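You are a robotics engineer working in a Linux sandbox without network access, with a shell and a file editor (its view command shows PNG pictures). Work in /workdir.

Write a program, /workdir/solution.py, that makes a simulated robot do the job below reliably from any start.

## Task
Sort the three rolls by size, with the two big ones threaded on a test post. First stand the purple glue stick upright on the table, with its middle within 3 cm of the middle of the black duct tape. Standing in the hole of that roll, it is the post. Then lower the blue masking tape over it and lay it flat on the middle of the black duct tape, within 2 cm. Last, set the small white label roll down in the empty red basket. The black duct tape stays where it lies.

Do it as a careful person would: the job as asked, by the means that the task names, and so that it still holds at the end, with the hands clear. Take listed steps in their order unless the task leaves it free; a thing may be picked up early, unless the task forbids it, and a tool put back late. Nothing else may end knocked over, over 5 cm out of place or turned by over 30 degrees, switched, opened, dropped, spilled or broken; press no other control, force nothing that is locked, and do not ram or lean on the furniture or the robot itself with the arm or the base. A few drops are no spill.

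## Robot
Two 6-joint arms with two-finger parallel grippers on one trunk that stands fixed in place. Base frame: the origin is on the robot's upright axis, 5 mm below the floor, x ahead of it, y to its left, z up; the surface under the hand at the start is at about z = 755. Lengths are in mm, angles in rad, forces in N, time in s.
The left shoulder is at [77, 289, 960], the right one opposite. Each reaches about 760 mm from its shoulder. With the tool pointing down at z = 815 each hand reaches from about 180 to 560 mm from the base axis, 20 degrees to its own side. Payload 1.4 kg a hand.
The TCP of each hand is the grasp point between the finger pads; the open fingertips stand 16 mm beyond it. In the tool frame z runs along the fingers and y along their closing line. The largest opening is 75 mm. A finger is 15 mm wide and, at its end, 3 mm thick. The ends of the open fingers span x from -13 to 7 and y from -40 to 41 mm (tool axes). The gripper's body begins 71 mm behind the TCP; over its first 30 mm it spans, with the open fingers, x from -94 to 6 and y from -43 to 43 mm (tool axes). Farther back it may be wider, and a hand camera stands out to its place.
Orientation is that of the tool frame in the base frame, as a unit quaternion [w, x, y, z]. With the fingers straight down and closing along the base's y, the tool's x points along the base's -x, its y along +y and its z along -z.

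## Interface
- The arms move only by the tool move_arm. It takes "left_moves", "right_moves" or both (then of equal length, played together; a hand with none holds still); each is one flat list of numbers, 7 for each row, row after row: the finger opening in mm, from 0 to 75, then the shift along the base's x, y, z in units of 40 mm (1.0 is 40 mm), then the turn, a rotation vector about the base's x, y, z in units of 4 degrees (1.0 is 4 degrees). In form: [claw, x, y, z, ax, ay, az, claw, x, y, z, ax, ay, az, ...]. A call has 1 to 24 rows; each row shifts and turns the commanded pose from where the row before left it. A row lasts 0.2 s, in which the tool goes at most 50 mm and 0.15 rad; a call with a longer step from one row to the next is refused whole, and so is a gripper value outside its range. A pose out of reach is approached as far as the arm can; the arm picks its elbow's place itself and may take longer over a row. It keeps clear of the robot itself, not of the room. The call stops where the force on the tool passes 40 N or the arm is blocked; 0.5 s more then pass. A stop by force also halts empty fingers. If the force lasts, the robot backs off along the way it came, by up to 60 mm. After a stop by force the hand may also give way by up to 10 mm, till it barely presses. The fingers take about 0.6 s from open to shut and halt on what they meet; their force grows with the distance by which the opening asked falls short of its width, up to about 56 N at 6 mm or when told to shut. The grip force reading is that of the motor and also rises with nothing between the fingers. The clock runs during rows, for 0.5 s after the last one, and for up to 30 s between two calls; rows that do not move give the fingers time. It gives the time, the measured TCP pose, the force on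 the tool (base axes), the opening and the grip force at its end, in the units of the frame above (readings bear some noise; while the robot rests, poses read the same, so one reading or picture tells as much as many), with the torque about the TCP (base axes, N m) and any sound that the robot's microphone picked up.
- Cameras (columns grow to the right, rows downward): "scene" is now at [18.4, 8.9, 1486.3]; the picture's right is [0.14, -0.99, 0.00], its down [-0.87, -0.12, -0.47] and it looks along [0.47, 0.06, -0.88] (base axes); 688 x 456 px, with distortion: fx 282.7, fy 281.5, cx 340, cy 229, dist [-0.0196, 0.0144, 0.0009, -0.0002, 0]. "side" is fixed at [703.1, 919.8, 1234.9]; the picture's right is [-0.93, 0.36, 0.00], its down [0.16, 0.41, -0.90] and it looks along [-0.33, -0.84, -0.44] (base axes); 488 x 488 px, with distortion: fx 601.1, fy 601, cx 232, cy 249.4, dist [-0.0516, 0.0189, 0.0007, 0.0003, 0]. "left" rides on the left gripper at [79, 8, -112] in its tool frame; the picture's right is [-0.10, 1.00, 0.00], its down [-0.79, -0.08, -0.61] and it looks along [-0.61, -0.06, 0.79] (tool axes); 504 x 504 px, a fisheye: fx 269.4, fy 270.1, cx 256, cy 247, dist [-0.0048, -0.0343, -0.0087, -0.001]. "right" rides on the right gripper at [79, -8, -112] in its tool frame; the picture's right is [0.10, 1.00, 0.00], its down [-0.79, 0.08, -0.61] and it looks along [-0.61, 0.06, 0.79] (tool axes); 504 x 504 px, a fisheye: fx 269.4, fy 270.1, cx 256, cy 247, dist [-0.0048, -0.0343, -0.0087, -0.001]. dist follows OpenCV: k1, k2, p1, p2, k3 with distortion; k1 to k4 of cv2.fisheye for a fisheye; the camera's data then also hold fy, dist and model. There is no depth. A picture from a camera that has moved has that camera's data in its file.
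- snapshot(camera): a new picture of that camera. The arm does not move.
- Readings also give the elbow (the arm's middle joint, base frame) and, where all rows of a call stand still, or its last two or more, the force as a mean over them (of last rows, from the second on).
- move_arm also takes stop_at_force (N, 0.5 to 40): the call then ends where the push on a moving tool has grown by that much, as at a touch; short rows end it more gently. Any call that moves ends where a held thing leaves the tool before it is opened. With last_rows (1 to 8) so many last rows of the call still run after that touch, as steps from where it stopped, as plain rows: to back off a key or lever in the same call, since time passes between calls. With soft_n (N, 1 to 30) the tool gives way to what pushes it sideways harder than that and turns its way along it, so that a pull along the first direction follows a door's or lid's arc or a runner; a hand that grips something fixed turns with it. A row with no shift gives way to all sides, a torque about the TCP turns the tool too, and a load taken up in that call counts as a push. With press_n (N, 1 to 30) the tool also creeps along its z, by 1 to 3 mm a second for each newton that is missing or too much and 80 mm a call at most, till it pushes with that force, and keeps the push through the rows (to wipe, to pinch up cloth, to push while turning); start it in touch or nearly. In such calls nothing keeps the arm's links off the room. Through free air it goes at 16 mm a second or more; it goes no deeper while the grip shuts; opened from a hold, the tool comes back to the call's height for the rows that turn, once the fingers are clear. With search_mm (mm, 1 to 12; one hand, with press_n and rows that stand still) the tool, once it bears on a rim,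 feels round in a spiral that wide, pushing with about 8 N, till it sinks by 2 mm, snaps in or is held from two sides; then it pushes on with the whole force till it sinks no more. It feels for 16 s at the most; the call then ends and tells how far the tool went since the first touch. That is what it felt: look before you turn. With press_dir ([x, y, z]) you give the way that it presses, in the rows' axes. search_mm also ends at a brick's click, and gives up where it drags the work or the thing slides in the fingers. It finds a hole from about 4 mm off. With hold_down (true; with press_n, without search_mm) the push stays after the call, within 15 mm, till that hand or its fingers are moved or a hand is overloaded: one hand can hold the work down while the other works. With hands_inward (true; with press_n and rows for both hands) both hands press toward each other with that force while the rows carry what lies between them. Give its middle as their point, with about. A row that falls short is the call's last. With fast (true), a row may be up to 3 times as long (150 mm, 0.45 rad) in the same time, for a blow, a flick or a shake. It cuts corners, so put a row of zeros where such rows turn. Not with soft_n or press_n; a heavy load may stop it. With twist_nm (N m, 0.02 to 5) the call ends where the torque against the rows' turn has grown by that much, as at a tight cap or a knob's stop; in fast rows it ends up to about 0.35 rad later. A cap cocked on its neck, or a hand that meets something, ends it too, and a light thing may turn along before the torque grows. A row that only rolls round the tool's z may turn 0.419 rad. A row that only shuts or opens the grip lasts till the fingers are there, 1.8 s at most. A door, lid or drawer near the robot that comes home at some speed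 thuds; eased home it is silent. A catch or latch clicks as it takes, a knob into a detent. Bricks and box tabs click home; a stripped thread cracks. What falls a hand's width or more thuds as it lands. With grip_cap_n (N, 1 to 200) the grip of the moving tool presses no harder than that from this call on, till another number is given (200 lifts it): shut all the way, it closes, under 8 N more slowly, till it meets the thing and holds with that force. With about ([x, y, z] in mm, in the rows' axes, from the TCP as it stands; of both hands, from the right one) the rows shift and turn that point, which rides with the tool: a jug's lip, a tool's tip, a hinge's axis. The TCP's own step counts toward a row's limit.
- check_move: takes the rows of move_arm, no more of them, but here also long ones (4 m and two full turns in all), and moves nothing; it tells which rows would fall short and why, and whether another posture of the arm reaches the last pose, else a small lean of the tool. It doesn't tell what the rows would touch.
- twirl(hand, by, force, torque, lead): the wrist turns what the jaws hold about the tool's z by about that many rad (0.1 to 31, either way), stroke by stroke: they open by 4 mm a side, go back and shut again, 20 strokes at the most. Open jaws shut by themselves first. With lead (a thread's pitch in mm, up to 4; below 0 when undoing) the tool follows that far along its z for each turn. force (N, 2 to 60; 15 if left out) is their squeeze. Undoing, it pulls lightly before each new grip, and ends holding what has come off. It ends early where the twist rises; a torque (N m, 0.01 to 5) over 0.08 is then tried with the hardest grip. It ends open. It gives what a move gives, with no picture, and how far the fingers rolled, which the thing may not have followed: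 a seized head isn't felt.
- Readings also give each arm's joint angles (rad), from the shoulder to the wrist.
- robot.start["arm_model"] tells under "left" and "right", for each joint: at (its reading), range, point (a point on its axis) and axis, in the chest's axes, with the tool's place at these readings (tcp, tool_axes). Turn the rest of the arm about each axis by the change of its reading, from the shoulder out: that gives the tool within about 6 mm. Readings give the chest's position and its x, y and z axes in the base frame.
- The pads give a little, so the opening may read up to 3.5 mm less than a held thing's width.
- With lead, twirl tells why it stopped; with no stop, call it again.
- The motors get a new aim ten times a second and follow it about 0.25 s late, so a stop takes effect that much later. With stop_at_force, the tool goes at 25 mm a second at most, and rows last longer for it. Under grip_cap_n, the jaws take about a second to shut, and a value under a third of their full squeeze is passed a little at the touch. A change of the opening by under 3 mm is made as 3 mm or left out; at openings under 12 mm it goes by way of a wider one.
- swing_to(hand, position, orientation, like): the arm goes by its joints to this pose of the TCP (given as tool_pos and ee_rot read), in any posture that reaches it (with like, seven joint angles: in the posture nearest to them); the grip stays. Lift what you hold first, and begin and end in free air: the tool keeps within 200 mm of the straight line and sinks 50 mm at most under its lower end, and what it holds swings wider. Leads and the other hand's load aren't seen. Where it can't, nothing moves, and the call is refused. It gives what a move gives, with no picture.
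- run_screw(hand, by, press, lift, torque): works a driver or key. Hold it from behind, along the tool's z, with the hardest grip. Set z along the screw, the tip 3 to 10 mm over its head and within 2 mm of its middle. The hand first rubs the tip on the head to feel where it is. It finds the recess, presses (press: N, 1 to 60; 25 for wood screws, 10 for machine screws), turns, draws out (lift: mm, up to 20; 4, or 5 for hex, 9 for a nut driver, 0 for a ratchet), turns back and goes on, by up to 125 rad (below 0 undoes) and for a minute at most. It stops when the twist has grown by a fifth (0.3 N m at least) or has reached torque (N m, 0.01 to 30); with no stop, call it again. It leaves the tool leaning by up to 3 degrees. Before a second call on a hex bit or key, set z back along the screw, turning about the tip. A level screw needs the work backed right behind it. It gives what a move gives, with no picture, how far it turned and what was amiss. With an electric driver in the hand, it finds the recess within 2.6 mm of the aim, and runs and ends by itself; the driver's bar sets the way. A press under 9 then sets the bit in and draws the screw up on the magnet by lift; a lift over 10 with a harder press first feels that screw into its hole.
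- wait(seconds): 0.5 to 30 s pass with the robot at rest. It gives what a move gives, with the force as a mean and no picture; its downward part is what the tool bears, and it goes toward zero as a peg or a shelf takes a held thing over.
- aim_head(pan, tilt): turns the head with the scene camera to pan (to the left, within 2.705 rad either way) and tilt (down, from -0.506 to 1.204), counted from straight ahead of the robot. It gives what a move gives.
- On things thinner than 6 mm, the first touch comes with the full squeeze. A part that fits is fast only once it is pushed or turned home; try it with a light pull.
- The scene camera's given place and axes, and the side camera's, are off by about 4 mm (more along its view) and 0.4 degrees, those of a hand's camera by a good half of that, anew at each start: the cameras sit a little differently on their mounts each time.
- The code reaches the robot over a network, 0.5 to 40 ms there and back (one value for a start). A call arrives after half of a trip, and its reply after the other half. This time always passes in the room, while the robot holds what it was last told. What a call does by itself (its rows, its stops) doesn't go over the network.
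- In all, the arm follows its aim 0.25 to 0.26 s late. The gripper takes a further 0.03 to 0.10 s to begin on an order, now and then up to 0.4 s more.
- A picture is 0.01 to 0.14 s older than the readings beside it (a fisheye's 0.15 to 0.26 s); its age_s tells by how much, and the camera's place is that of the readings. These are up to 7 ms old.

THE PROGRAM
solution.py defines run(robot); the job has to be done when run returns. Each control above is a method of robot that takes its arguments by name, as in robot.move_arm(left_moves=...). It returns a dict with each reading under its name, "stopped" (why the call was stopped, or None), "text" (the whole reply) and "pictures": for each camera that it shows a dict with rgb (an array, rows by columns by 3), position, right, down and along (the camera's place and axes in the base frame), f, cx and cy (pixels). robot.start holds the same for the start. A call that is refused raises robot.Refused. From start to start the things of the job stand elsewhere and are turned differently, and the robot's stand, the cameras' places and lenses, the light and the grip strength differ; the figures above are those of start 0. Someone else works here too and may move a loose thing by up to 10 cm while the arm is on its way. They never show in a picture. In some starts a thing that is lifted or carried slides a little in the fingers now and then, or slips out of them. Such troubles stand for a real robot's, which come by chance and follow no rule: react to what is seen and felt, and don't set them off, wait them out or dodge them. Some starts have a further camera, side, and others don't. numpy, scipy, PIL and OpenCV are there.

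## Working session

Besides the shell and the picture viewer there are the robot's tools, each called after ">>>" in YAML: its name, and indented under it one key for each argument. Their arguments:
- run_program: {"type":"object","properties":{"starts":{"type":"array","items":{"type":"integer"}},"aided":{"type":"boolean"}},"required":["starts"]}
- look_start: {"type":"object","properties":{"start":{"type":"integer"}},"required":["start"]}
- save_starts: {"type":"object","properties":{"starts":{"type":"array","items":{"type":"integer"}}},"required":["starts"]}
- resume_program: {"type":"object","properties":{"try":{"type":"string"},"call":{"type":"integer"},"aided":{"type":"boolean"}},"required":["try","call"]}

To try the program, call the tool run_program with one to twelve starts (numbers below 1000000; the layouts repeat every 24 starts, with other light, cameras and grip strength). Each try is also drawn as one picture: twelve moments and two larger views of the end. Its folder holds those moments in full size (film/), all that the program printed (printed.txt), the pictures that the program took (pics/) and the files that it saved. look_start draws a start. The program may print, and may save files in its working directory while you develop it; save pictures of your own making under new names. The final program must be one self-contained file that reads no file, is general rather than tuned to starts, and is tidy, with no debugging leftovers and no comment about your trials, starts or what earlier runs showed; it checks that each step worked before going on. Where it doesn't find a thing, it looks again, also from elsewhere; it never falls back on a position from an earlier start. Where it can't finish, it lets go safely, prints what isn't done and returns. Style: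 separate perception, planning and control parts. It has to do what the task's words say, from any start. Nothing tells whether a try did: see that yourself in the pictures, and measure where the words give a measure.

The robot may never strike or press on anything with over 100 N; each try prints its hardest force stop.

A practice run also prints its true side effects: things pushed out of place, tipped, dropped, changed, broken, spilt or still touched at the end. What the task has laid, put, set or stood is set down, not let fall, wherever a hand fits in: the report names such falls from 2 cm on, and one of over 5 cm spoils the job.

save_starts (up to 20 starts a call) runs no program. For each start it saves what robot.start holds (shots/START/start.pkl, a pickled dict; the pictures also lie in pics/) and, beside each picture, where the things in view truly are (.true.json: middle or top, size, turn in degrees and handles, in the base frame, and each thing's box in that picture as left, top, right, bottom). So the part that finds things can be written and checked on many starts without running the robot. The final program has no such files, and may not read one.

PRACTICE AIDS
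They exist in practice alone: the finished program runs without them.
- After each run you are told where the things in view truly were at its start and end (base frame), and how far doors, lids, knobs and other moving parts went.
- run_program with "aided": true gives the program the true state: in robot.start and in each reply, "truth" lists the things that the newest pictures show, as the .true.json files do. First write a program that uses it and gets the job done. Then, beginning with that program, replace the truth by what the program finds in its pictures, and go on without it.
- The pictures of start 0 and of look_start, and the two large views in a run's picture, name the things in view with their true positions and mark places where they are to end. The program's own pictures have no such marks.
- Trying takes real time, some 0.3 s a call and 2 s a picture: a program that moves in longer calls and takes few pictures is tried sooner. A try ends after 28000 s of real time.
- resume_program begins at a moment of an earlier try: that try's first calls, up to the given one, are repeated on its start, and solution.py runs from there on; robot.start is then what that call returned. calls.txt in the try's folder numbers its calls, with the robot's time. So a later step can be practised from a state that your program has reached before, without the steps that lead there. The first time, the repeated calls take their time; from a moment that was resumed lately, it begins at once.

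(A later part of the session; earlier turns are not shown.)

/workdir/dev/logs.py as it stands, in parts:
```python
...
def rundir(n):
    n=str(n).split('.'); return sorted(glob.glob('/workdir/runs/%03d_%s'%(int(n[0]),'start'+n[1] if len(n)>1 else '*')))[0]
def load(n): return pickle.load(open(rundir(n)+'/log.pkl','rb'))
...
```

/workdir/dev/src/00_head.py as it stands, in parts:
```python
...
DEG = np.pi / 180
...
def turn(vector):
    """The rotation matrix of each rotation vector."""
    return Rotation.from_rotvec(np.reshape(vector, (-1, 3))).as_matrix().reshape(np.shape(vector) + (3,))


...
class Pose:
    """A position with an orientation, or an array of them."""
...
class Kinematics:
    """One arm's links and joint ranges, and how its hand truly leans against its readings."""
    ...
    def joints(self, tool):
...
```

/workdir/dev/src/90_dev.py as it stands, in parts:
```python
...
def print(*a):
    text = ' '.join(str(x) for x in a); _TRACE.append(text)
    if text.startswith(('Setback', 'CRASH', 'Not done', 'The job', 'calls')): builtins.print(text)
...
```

>>> run_program:
  starts: [7,18,19,24,25,26]
  aided: true

```text
start 7: the program ran to its end; ended at 125 s after 105 calls; force stops 0; side effects: none; picture: runs/009_start7/film.png
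truly, at the start (base frame, mm): glue stick middle [592.0, -20.0, 791.0], turned -87.0 degrees; sorting table top [522.0, -44.0, 749.0], turned -87.0 degrees; masking tape middle [306.0, 55.0, 762.0], turned -172.0 degrees; duct tape middle [435.0, -125.0, 773.0], turned -87.0 degrees; spare label roll middle [423.0, 276.0, 777.0], turned 171.0 degrees; spare basket top [683.0, 304.0, 753.0], turned 93.0 degrees; glue stick cap middle [592.0, -20.0, 829.0], turned -87.0 degrees; spare basket middle [683.0, 304.0, 809.0], turned 93.0 degrees
truly, at the end (base frame, mm): glue stick middle [443.0, -124.0, 791.0], turned -87.0 degrees; sorting table top [522.0, -44.0, 749.0], turned -87.0 degrees; masking tape middle [434.0, -124.0, 810.0], turned -171.0 degrees; duct tape middle [435.0, -125.0, 773.0], turned -87.0 degrees; spare label roll middle [622.0, 302.0, 781.0], turned 171.0 degrees; glue stick cap middle [443.0, -124.0, 829.0], turned -87.0 degrees
The job is done.
calls 105 looks 31 cpu 13

start 18: the program ran to its end; ended at 176 s after 145 calls; force stops 0; side effects: none; picture: runs/009_start18/film.png
truly, at the start (base frame, mm): glue stick middle [419.0, 106.0, 783.0], turned -90.0 degrees; sorting table top [482.0, -49.0, 741.0], turned -90.0 degrees; masking tape middle [208.0, 135.0, 754.0], turned -160.0 degrees; duct tape middle [404.0, -39.0, 765.0], turned -90.0 degrees; spare label roll middle [249.0, 352.0, 769.0], turned 8.0 degrees; glue stick cap middle [419.0, 106.0, 821.0], turned -90.0 degrees; spare basket middle [545.0, 496.0, 801.0], turned -1.0 degrees
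truly, at the end (base frame, mm): glue stick middle [405.0, -38.0, 783.0], turned -105.0 degrees; sorting table top [482.0, -49.0, 741.0], turned -90.0 degrees; masking tape middle [405.0, -42.0, 802.0], turned 96.0 degrees; duct tape middle [404.0, -39.0, 765.0], turned -90.0 degrees; spare label roll middle [477.0, 559.0, 773.0], turned 12.0 degrees; spare basket top [545.0, 496.0, 745.0], turned -1.0 degrees; spare basket middle [545.0, 496.0, 801.0], turned -1.0 degrees
Setback: the label roll slipped out of the fingers.
The job is done.
calls 145 looks 54 cpu 18

start 19: the program ran to its end; ended at 193 s after 170 calls; force stops 0; side effects: none; picture: runs/009_start19/film.png
truly, at the start (base frame, mm): glue stick middle [548.0, 2.0, 794.0], turned -86.0 degrees; sorting table top [573.0, -16.0, 752.0], turned -86.0 degrees; masking tape middle [344.0, -74.0, 765.0], turned 54.0 degrees; duct tape middle [541.0, -102.0, 776.0], turned -86.0 degrees; spare label roll middle [326.0, 278.0, 780.0], turned -65.0 degrees; spare basket top [582.0, 301.0, 756.0], turned -81.0 degrees; glue stick cap middle [548.0, 2.0, 832.0], turned -86.0 degrees; spare basket middle [582.0, 301.0, 812.0], turned -81.0 degrees; right drawer of the table middle [421.0, -328.0, 657.0], slid to 0.0 (shut 0.0, open 310.0)
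truly, at the end (base frame, mm): glue stick middle [547.0, -100.0, 794.0], turned -98.0 degrees; sorting table top [573.0, -16.0, 752.0], turned -86.0 degrees; masking tape middle [543.0, -95.0, 813.0], turned 99.0 degrees; duct tape middle [541.0, -102.0, 776.0], turned -86.0 degrees; spare label roll middle [585.0, 298.0, 784.0], turned -78.0 degrees; spare basket top [582.0, 301.0, 756.0], turned -81.0 degrees; right drawer of the table middle [421.0, -328.0, 657.0], slid to 0.0 (shut 0.0, open 310.0); spare basket middle [582.0, 301.0, 812.0], turned -81.0 degrees
truly, parts that move: right drawer of the table slides from 0 (shut) to 310 (open) mm: 0 at the start, 0 to 0 on the way, 0 at the end
Setback: the label roll is not where it was.
Setback: the hand could not be lined up.
The job is done.
calls 170 looks 60 cpu 19

start 24: the program ran to its end; ended at 134 s after 120 calls; force stops 0; side effects: none; picture: runs/009_start24/film.png
truly, at the start (base frame, mm): glue stick middle [447.0, -84.0, 790.0], turned -97.0 degrees; sorting table top [500.0, -172.0, 748.0], turned -97.0 degrees; masking tape middle [262.0, -34.0, 761.0], turned 69.0 degrees; duct tape middle [334.0, -188.0, 772.0], turned -97.0 degrees; spare label roll middle [298.0, 167.0, 776.0], turned -117.0 degrees; spare basket top [634.0, 264.0, 752.0], turned -156.0 degrees; glue stick cap middle [447.0, -84.0, 828.0], turned -97.0 degrees; spare basket middle [634.0, 264.0, 808.0], turned -156.0 degrees
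truly, at the end (base frame, mm): glue stick middle [335.0, -188.0, 790.0], turned -112.0 degrees; sorting table top [500.0, -172.0, 748.0], turned -97.0 degrees; masking tape middle [334.0, -187.0, 809.0], turned 7.0 degrees; duct tape middle [334.0, -188.0, 772.0], turned -97.0 degrees; spare label roll middle [599.0, 190.0, 780.0], turned -117.0 degrees; spare basket top [634.0, 264.0, 752.0], turned -156.0 degrees; glue stick cap middle [335.0, -188.0, 828.0], turned -112.0 degrees
The job is done.
calls 120 looks 40 cpu 15

start 25: the program ran to its end; ended at 78 s after 70 calls; force stops 0; side effects: none; picture: runs/009_start25/film.png
truly, at the start (base frame, mm): glue stick middle [505.0, -26.0, 795.0], turned -96.0 degrees; sorting table top [555.0, -158.0, 753.0], turned -96.0 degrees; masking tape middle [290.0, -114.0, 765.0], turned 132.0 degrees; duct tape middle [451.0, -129.0, 777.0], turned -96.0 degrees; spare label roll middle [288.0, 279.0, 781.0], turned -136.0 degrees; spare basket top [685.0, 245.0, 757.0], turned 162.0 degrees; glue stick cap middle [505.0, -26.0, 833.0], turned -96.0 degrees; left drawer of the table middle [410.0, 157.0, 658.0], slid to 0.0 (shut 0.0, open 310.0); spare basket middle [685.0, 245.0, 813.0], turned 162.0 degrees
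truly, at the end (base frame, mm): glue stick middle [456.0, -128.0, 795.0], turned -110.0 degrees; sorting table top [555.0, -158.0, 753.0], turned -96.0 degrees; masking tape middle [442.0, -141.0, 813.0], turned 129.0 degrees; duct tape middle [451.0, -129.0, 777.0], turned -95.0 degrees; spare label roll middle [288.0, 279.0, 781.0], turned -136.0 degrees; spare basket top [685.0, 245.0, 757.0], turned 162.0 degrees; glue stick cap middle [456.0, -128.0, 833.0], turned -110.0 degrees
truly, parts that move: left drawer of the table slides from 0 (shut) to 310 (open) mm: 0 at the start, 0 to 0 on the way, 0 at the end
Setback: the masking tape slipped out of the fingers.
Setback: no hand can take the masking tape.
Setback: no hand can take the masking tape.
Setback: no hand can take the masking tape.
Setback: no hand can take the masking tape.
Setback: no hand can take the masking tape.
Setback: no hand can take the masking tape.
Setback: no hand can take the masking tape.
Setback: no hand can take the masking tape.
Setback: no hand can take the masking tape.
Setback: no hand can take the masking tape.
Setback: no hand can take the masking tape.
Setback: no hand can take the masking tape.
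Setback: no hand can take the masking tape.
Setback: no hand can take the masking tape.
Not done: lay the masking tape over the post; set the label roll in the basket.
calls 70 looks 30 cpu 14

start 26: the program ran to its end; ended at 118 s after 102 calls; force stops 0; side effects: none; picture: runs/009_start26/film.png
truly, at the start (base frame, mm): glue stick middle [539.0, -71.0, 789.0], turned -93.0 degrees; sorting table top [604.0, -29.0, 747.0], turned -93.0 degrees; masking tape middle [311.0, -148.0, 760.0], turned 34.0 degrees; duct tape middle [577.0, -203.0, 771.0], turned -93.0 degrees; spare label roll middle [317.0, 210.0, 775.0], turned -137.0 degrees; glue stick cap middle [539.0, -71.0, 827.0], turned -93.0 degrees; right drawer of the table middle [414.0, -319.0, 652.0], slid to 0.0 (shut 0.0, open 310.0); left drawer of the table middle [446.0, 280.0, 652.0], slid to 0.0 (shut 0.0, open 310.0)
truly, at the end (base frame, mm): glue stick middle [574.0, -204.0, 789.0], turned -108.0 degrees; sorting table top [604.0, -29.0, 747.0], turned -93.0 degrees; masking tape middle [581.0, -207.0, 808.0], turned 17.0 degrees; duct tape middle [577.0, -203.0, 771.0], turned -93.0 degrees; spare label roll middle [618.0, 265.0, 779.0], turned -63.0 degrees; spare basket top [709.0, 188.0, 751.0], turned -72.0 degrees; right drawer of the table middle [414.0, -319.0, 652.0], slid to 0.0 (shut 0.0, open 310.0); left drawer of the table middle [446.0, 280.0, 652.0], slid to 0.0 (shut 0.0, open 310.0); glue stick cap middle [574.0, -204.0, 827.0], turned -108.0 degrees
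truly, parts that move: right drawer of the table slides from 0 (shut) to 310 (open) mm: 0 at the start, 0 to 0 on the way, 0 at the end; left drawer of the table slides from 0 (shut) to 310 (open) mm: 0 at the start, 0 to 0 on the way, 0 at the end
The job is done.
calls 102 looks 31 cpu 9
```

```bash
cd /workdir/dev && python sumr.py 9 | cut -c1-330; cat > fr.py <<'E'
from logs import *
def moves(d):
    M=pickle.load(open(d+'/moves.pkl','rb')); out=[]
    for side,y in (('left',300),('right',-300)):
        k=Kinematics(np.array([60,y,0.]))
        P=lambda r:Pose(np.array(r[side+'_tool_pos'],float),Rotation.from_quat(np.roll(r[side+'_ee_rot'],-1)).as_matrix())
        cmd=P(M[0][2]); last=k.joints(cmd); lc=last
        for n,a,r in M[1:]:
            if side+'_moves' not in a: continue
            for row in np.reshape(a[side+'_moves'],(-1,7)): cmd=Pose(cmd.p+40*row[1:4],turn(4*DEG*row[4:])@cmd.R)
            q=k.joints(P(r)); c=k.joints(cmd); out.append((side,n,q-last,c-q,cmd.p-P(r).p,r[side+'_force'],r['stopped'],q,c-lc,r)); last=q; lc=c
    return out
if __name__=='__main__':
    for s,n,dq,off,dp,F,st,*_ in moves(rundir(sys.argv[1])): print(s[0],n,'dq',' '.join('%5.1f'%x for x in dq/DEG),' off',' '.join('%5.2f'%x for x in off/DEG),dp.round(),np.round(F),st or '')
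E
python fr.py 9.26 | cut -c1-150
```

```text
009_start7 r40:glue G slid(4.4,2.5) R r10:mask G R l36:labe G NOFIT R <The job is done.> <calls 105 looks 31 cpu 13>
009_start18 l10:glue G R r10:mask G R l20:labe G <Setback: the label roll slipped out of the fingers.> l20:labe G slid(5.7,1.4) R <The job is done.> <calls 145 looks 54 cpu 18>
009_start19 r30:glue G R r10:mask G R l36:labe look18:GONE ['label roll'] <Setback: the label roll is not where it was.> l36:labe G slid(5.8,1.6) slid(6.8,0.9) slid(4.3,0.8) <Setback: the hand could not be lined up.> slid(4.8,2.6) R <The job is done.> <calls 170 looks 60 cpu 19>
009_start24 r10:glue G slid(4.7,0.2) R r10:mask G R l36:labe G slid(5.9,0.7) R <The job is done.> <calls 120 looks 40 cpu 15>
009_start25 r20:glue G R r10:mask G <Setback: the masking tape slipped out of the fingers.> <Setback: no hand can take the masking tape.>x14 <Not done: lay the masking tape over the post; set the label roll in the basket.> <calls 70 looks 30 cpu 14>
009_start26 r20:glue G R r20:mask G R l36:labe G slid(6.4,0.9) NOFIT R <The job is done.> <calls 102 looks 31 cpu 9>
l 2 dq  78.6 -12.3  11.8   0.9  -0.2 -58.6  off  0.27 -0.35  0.61 -0.46 -0.10 -0.20 [-1.  0. -1.] [4. 3. 2.] 
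l 73 dq -42.2 -11.0  43.0 -55.6 -27.8 -30.8  off -0.17 -0.51  0.76 -0.67 -0.43 -0.67 [-1. -2. -0.] [ 3.  1. -1.] 
l 74 dq  -0.5  -0.3   0.2  -0.3  -0.1  -0.8  off -0.06 -0.57  0.81 -0.63 -0.44 -0.44 [-2. -1. -1.] [3. 1. 0.] 
l 76 dq  -1.4   4.3   6.2 -12.6   0.7   0.8  off -0.38 -0.22  1.18 -1.04  0.51  0.41 [-4.  0. -4.] [1. 0. 2.] 
l 77 dq  -0.7   0.1   0.4  -0.3   1.3   1.1  off -0.06 -0.11  0.86 -0.81  0.17  0.21 [-3.  1. -3.] [0. 1. 1.] 
l 79 dq   0.2   8.4   3.7 -12.3  -0.0   0.0  off -0.16  0.51  0.68 -1.09  0.10  0.11 [-2. -0. -3.] [-2. -1.  3.] 
l 81 dq   0.1   0.1   0.3  -0.6  -0.1   0.0  off -0.23  0.41  0.36 -0.47  0.19  0.11 [-2. -0. -3.] [ 0. -1.  2.] 
l 82 dq  -0.0  -7.4  -3.1  12.5   0.1   0.0  off -0.22 -1.43 -0.32  0.04  0.08  0.11 [ 5. -2.  7.] [-0. -1. -3.] 
l 84 dq   2.0  49.5 -98.4  39.4  40.8  61.0  off  0.16  0.03 -0.35 -0.52  0.78  0.36 [3. 3. 3.] [-15.   3.  -6.] 
l 85 dq   0.7  -0.9   5.7  -4.3  -0.1   1.2  off  0.25 -2.28  1.24 -2.12 -0.02  0.03 [ 5.  2. 18.] [10. -1.  0.] 
l 86 dq   0.2  -2.9   3.3  -3.3  -0.9  -0.1  off  0.20 -1.75  1.12 -1.99 -0.06 -0.20 [ 4.  2. 13.] [ 9. -2.  0.] 
l 89 dq  -0.2   2.9  19.1 -22.6  -0.5   0.0  off  0.06  0.56 -0.09 -1.22  0.08  0.02 [ 4.  0. -2.] [1. 0. 1.] 
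l 90 dq  -0.0   2.7  -1.4   1.2   0.1  -0.0  off -0.03  0.08 -0.96 -0.54  0.07  0.21 [ 7. -1.  6.] [-10.   1.  -0.] 
l 93 dq  -0.0   0.5  -0.6   0.1   0.1   0.1  off  0.01  0.18 -0.79 -0.80 -0.01  0.05 [ 7. -1.  4.] [-5.  0. -0.] 
l 94 dq   0.0   0.7  -0.4  -0.1  -0.1  -0.1  off  0.02  0.04 -0.81 -0.89  0.07  0.13 [ 8. -1.  6.] [-5.  1.  0.] 
l 95 dq  -0.0   0.6  -0.4   0.0   0.1   0.1  off  0.07  0.02 -0.79 -1.04 -0.07 -0.01 [ 8. -1.  6.] [-7.  0. -0.] 
l 96 dq   0.1   0.3  -0.3  -0.2  -0.1  -0.1  off  0.02  0.12 -0.68 -1.11  0.04  0.01 [ 8. -1.  5.] [-6.  1. -0.] 
l 97 dq   0.0   0.1  -0.1  -0.3  -0.1  -0.1  off -0.02  0.29 -0.39 -1.18  0.10  0.07 [ 6. -1.  2.] [-3.  0. -1.] 
l 98 dq  -0.1  -0.1  -0.3  -0.2   0.2   0.0  off  0.11  0.37 -0.13 -0.96 -0.09  0.05 [ 4.  0. -1.] [-4.  1.  1.] 
l 99 dq   0.0  -3.7  -8.3  12.7  -0.1  -0.0  off  0.10 -1.34  0.15 -0.26 -0.01  0.10 [ 2.  1. 12.] [-1.  0. -3.] 
l 101 dq  41.8 -45.8  30.7  46.1 -13.2 -32.6  off  0.06 -0.20 -0.18  0.65 -0.29 -0.11 [-1. -2.  2.] [ 2. -1. -1.] 
r 3 dq -58.9  -1.3   8.1  -6.5  -0.7  39.0  off -0.51 -0.09 -0.26  0.13  0.35  0.54 [-1. -2.  1.] [ 2. -1.  2.] 
r 5 dq  60.6  51.3 -58.0 -13.6   2.1 -10.6  off -0.02  0.66 -0.19 -0.67  0.05 -0.15 [ 3.  1. -4.] [-5. -3. -1.] 
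r 6 dq   0.0   1.8  -2.3   0.4  -0.1  -0.4  off  0.14  0.54  0.24 -0.79 -0.19 -0.17 [ 1.  2. -5.] [-12.  -6.  -2.] 
r 8 dq  -0.3   1.6   4.7  -5.8   0.0   0.1  off -0.03  1.30 -0.84  0.63 -0.08  0.29 [-1. -1. -8.] [1. 0. 1.] 
r 9 dq  -0.0   1.7  -2.5   2.5   0.0   0.4  off -0.11  0.69 -0.14 -0.02 -0.02  0.25 [ 0. -1. -5.] [-12.  -5.  -2.] 
r 11 dq  -0.4  -0.4   1.2  -0.4  -0.1   0.3  off -0.22 -0.61  1.16 -0.60  0.33  0.33 [-0. -2.  0.] [11.  5.  2.] 
r 13 dq  -0.1  -0.8  11.6 -11.6   0.4   0.4  off -0.18  0.04  0.30 -0.31  0.31 -0.08 [ 0. -1. -2.] [3. 2. 1.] 
r 15 dq  -0.0  -0.1   0.2  -0.3   0.2  -0.1  off -0.17  0.11  0.09 -0.02  0.13  0.06 [-0. -1. -1.] [-2. -1. -0.] 
r 16 dq  -0.1   0.0  -5.5   7.2   0.1   0.2  off -0.08 -1.18 -0.80  0.40  0.02 -0.10 [ 4.  1. 14.] [ 3.  2. -2.] 
r 18 dq -14.4   4.4 -22.4  15.7  -0.3  -0.3  off -0.28 -2.16  2.66 -1.56  0.10 -0.21 [ 1. -2.  7.] [12.  2.  0.] 
r 19 dq  -0.5  -2.7   6.9  -3.6   0.2  -0.0  off -0.14 -1.56  1.24 -0.82 -0.00 -0.16 [ 1. -1.  8.] [-2.  1. -2.] 
r 21 dq   0.1  -5.4  11.5  -5.6  -0.2  -0.0  off -0.23 -1.18 -0.27 -0.27 -0.18  0.19 [ 4. -2. 12.] [-9. -2. -3.] 
r 23 dq   0.1  -0.5  10.6 -12.6  -0.7   0.1  off  0.05  0.37  0.57 -0.61 -0.11  0.18 [-1. -0. -6.] [-1. -1.  1.] 
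r 24 dq   0.2   2.5  -1.1   1.2  -0.0   0.1  off  0.09  0.14  0.02 -0.34  0.02  0.18 [ 1.  1. -1.] [-3. -0. -1.] 
r 26 dq   0.3  -0.2   0.9  -1.3  -0.1   0.1  off  0.19  0.35  0.27 -0.06  0.01 -0.19 [-2.  2. -4.] [ 1. -0.  2.] 
r 27 dq  -0.0   0.1   0.0   0.3   0.1  -0.1  off  0.25  0.68 -0.18  0.35 -0.10 -0.38 [-3.  2. -5.] [ 1. -0.  1.] 
r 29 dq  -0.0   0.2  -0.1   0.0   0.0   0.0  off  0.34  0.65  0.22 -0.15 -0.13 -0.47 [-3.  3. -7.] [-0. -1.  1.] 
r 30 dq   0.1  -0.2   0.8  -0.6  -0.0  -0.0  off  0.29  0.97 -0.28  0.03 -0.13 -0.53 [-2.  2. -7.] [6. 1. 1.] 
r 31 dq   0.1   0.9  -0.1  -0.0  -0.1  -0.0  off  0.24  0.41 -0.25 -0.25 -0.04 -0.49 [ 1.  3. -2.] [-13.  -3.   0.] 
r 32 dq  -0.0   0.4  -0.6   0.2   0.0   0.0  off  0.24  0.64 -0.28 -0.45 -0.04 -0.49 [ 1.  3. -4.] [-13.  -3.  -0.] 
r 33 dq   0.0   0.0   0.1  -0.2   0.1  -0.0  off  0.22  1.07 -0.66 -0.39 -0.14 -0.45 [ 2.  2. -6.] [-11.  -2.   1.] 
r 34 dq  -0.0   0.1  -0.1  -0.0   0.0   0.0  off  0.24  0.96 -0.56 -0.38 -0.14 -0.47 [ 1.  2. -6.] [-7. -2.  1.] 
r 35 dq   0.0   0.3 -14.4  14.8   0.0  -0.0  off  0.20 -0.30 -1.54  1.08 -0.17 -0.44 [ 1.  2. 10.] [-1. -0. -1.] 
r 37 dq -45.3 -53.7  54.7  16.0  -1.7   9.6  off -0.31 -0.54  0.37  0.39  0.11  0.26 [-4.  1.  1.] [ 3. -0.  2.] 
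r 39 dq  56.5   1.6  33.7 -54.3   3.1  -6.4  off  0.09  0.60  0.09 -0.37  0.47 -0.34 [-1.  2. -3.] [-0. -2.  2.] 
r 40 dq  -0.2   1.0   0.1  -1.1   0.5  -0.1  off  0.13  0.76 -0.31 -0.02  0.11 -0.46 [ 0.  1. -2.] [-1. -1.  2.] 
r 42 dq  -0.6   6.2   5.4 -11.3  -0.1   0.3  off  0.04  0.64  0.20 -0.49  0.35 -0.25 [-2.  1. -3.] [0. 0. 2.] 
r 44 dq  -0.0   6.5   2.3  -8.8   0.1  -0.0  off -0.17  0.03  0.54 -0.33  0.59  0.07 [-3. -0. -2.] [0. 1. 2.] 
r 46 dq  -0.2  -0.1   0.1  -0.3   0.6   0.0  off -0.02  0.12  0.44 -0.03  0.00  0.02 [-3. -1. -2.] [ 1. -0.  4.] 
r 47 dq  -0.1  -6.7  -1.3   9.7  -0.1   0.1  off  0.08 -0.75 -0.82  0.33  0.14 -0.10 [6. 3. 6.] [ 1.  0. -5.] 
r 49 dq -13.9  41.2 -90.7  47.2  -5.5 -14.1  off -0.15 -0.69  0.59 -0.93  0.08 -0.81 [ 3. -0.  4.] [5. 1. 1.] 
r 50 dq  -0.2  -0.0   1.5  -0.5  -0.1  -0.8  off -0.27 -1.55  1.27 -1.27  0.11 -0.60 [ 2. -1.  8.] [ 6.  1. -0.] 
r 52 dq  -1.3   0.3  -0.2  -1.1   2.8  15.5  off -0.19 -0.63 -1.33  0.16  0.48  0.12 [ 5.  0. 12.] [-6.  0. -3.] 
r 53 dq   0.0   0.0  -1.8   0.8   0.1   0.7  off -0.19  0.13 -1.91  0.56  0.83  0.19 [5. 1. 8.] [-12.  -1.  -3.] 
r 55 dq  -0.1   1.5   9.6 -11.4   0.3   0.4  off -0.03  0.70 -0.55 -0.46  0.55 -0.10 [ 3.  2. -3.] [ 1.  1. -0.] 
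r 56 dq   0.1   1.1  -0.1  -0.2  -0.2   0.0  off -0.00  0.79 -1.01 -0.00  0.46 -0.39 [ 3.  2. -2.] [-6. -1. -0.] 
r 58 dq   0.1   0.1   0.3  -0.7  -0.0   0.0  off -0.03  0.78 -0.85  0.19  0.43 -0.48 [ 1.  2. -3.] [-0.  0. -0.] 
r 59 dq  -0.0  -0.0   0.5  -0.4   0.1   0.0  off  0.05  0.59 -0.40 -0.19  0.30 -0.53 [ 1.  2. -3.] [0. 0. 2.] 
r 60 dq   0.0   0.0   0.7  -0.5  -0.0  -0.0  off  0.04  0.53 -0.45 -0.30  0.31 -0.53 [ 2.  2. -2.] [0. 1. 0.] 
r 61 dq  -0.0   0.1   0.1  -0.3   0.0  -0.1  off  0.09  0.63 -0.38 -0.35  0.31 -0.46 [ 2.  2. -3.] [4. 1. 1.] 
r 62 dq   0.0  -0.0   0.5  -0.6   0.0   0.1  off  0.10  0.74 -0.48 -0.26  0.28 -0.58 [ 1.  2. -4.] [-3. -0.  0.] 
r 63 dq   0.0   0.2   0.1  -0.4  -0.0  -0.0  off  0.10  0.59 -0.22 -0.37  0.28 -0.58 [ 1.  2. -4.] [-1.  0.  1.] 
r 64 dq  -0.0   0.2   0.2  -0.4  -0.0  -0.1  off  0.12  0.48  0.05 -0.52  0.30 -0.49 [ 0.  2. -4.] [-0. -0.  1.] 
r 65 dq  -0.0  -0.1   0.4  -0.4   0.0   0.0  off  0.15  0.60  0.15 -0.63  0.28 -0.52 [ 0.  3. -6.] [3. 0. 2.] 
r 66 dq   0.0   0.0   0.0  -0.0  -0.0  -0.0  off  0.16  0.63  0.64 -1.15  0.28 -0.53 [-0.  3. -8.] [4. 1. 3.] 
r 67 dq   0.0  -0.3   0.6  -0.5  -0.1   0.1  off  0.13  0.96  0.56 -1.17  0.37 -0.62 [ -1.   3. -11.] [6. 1. 4.] 
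r 68 dq  -0.1   0.2  -0.2  -0.2   0.4  -0.1  off  0.24  0.75  0.74 -1.02  0.01 -0.57 [ -2.   2. -10.] [ 1. -2.  2.] 
r 69 dq   0.1  -0.7 -11.4  13.8  -0.1  -0.0  off  0.11 -1.08 -0.27  0.07  0.11 -0.55 [ 2.  2. 11.] [-0. -0. -3.] 
r 71 dq -40.0 -53.1  50.2  20.9  -1.3   4.2  off -0.67 -0.35 -0.20  0.94  0.03  0.52 [-5. -1.  3.] [ 4. -1.  1.] 
```

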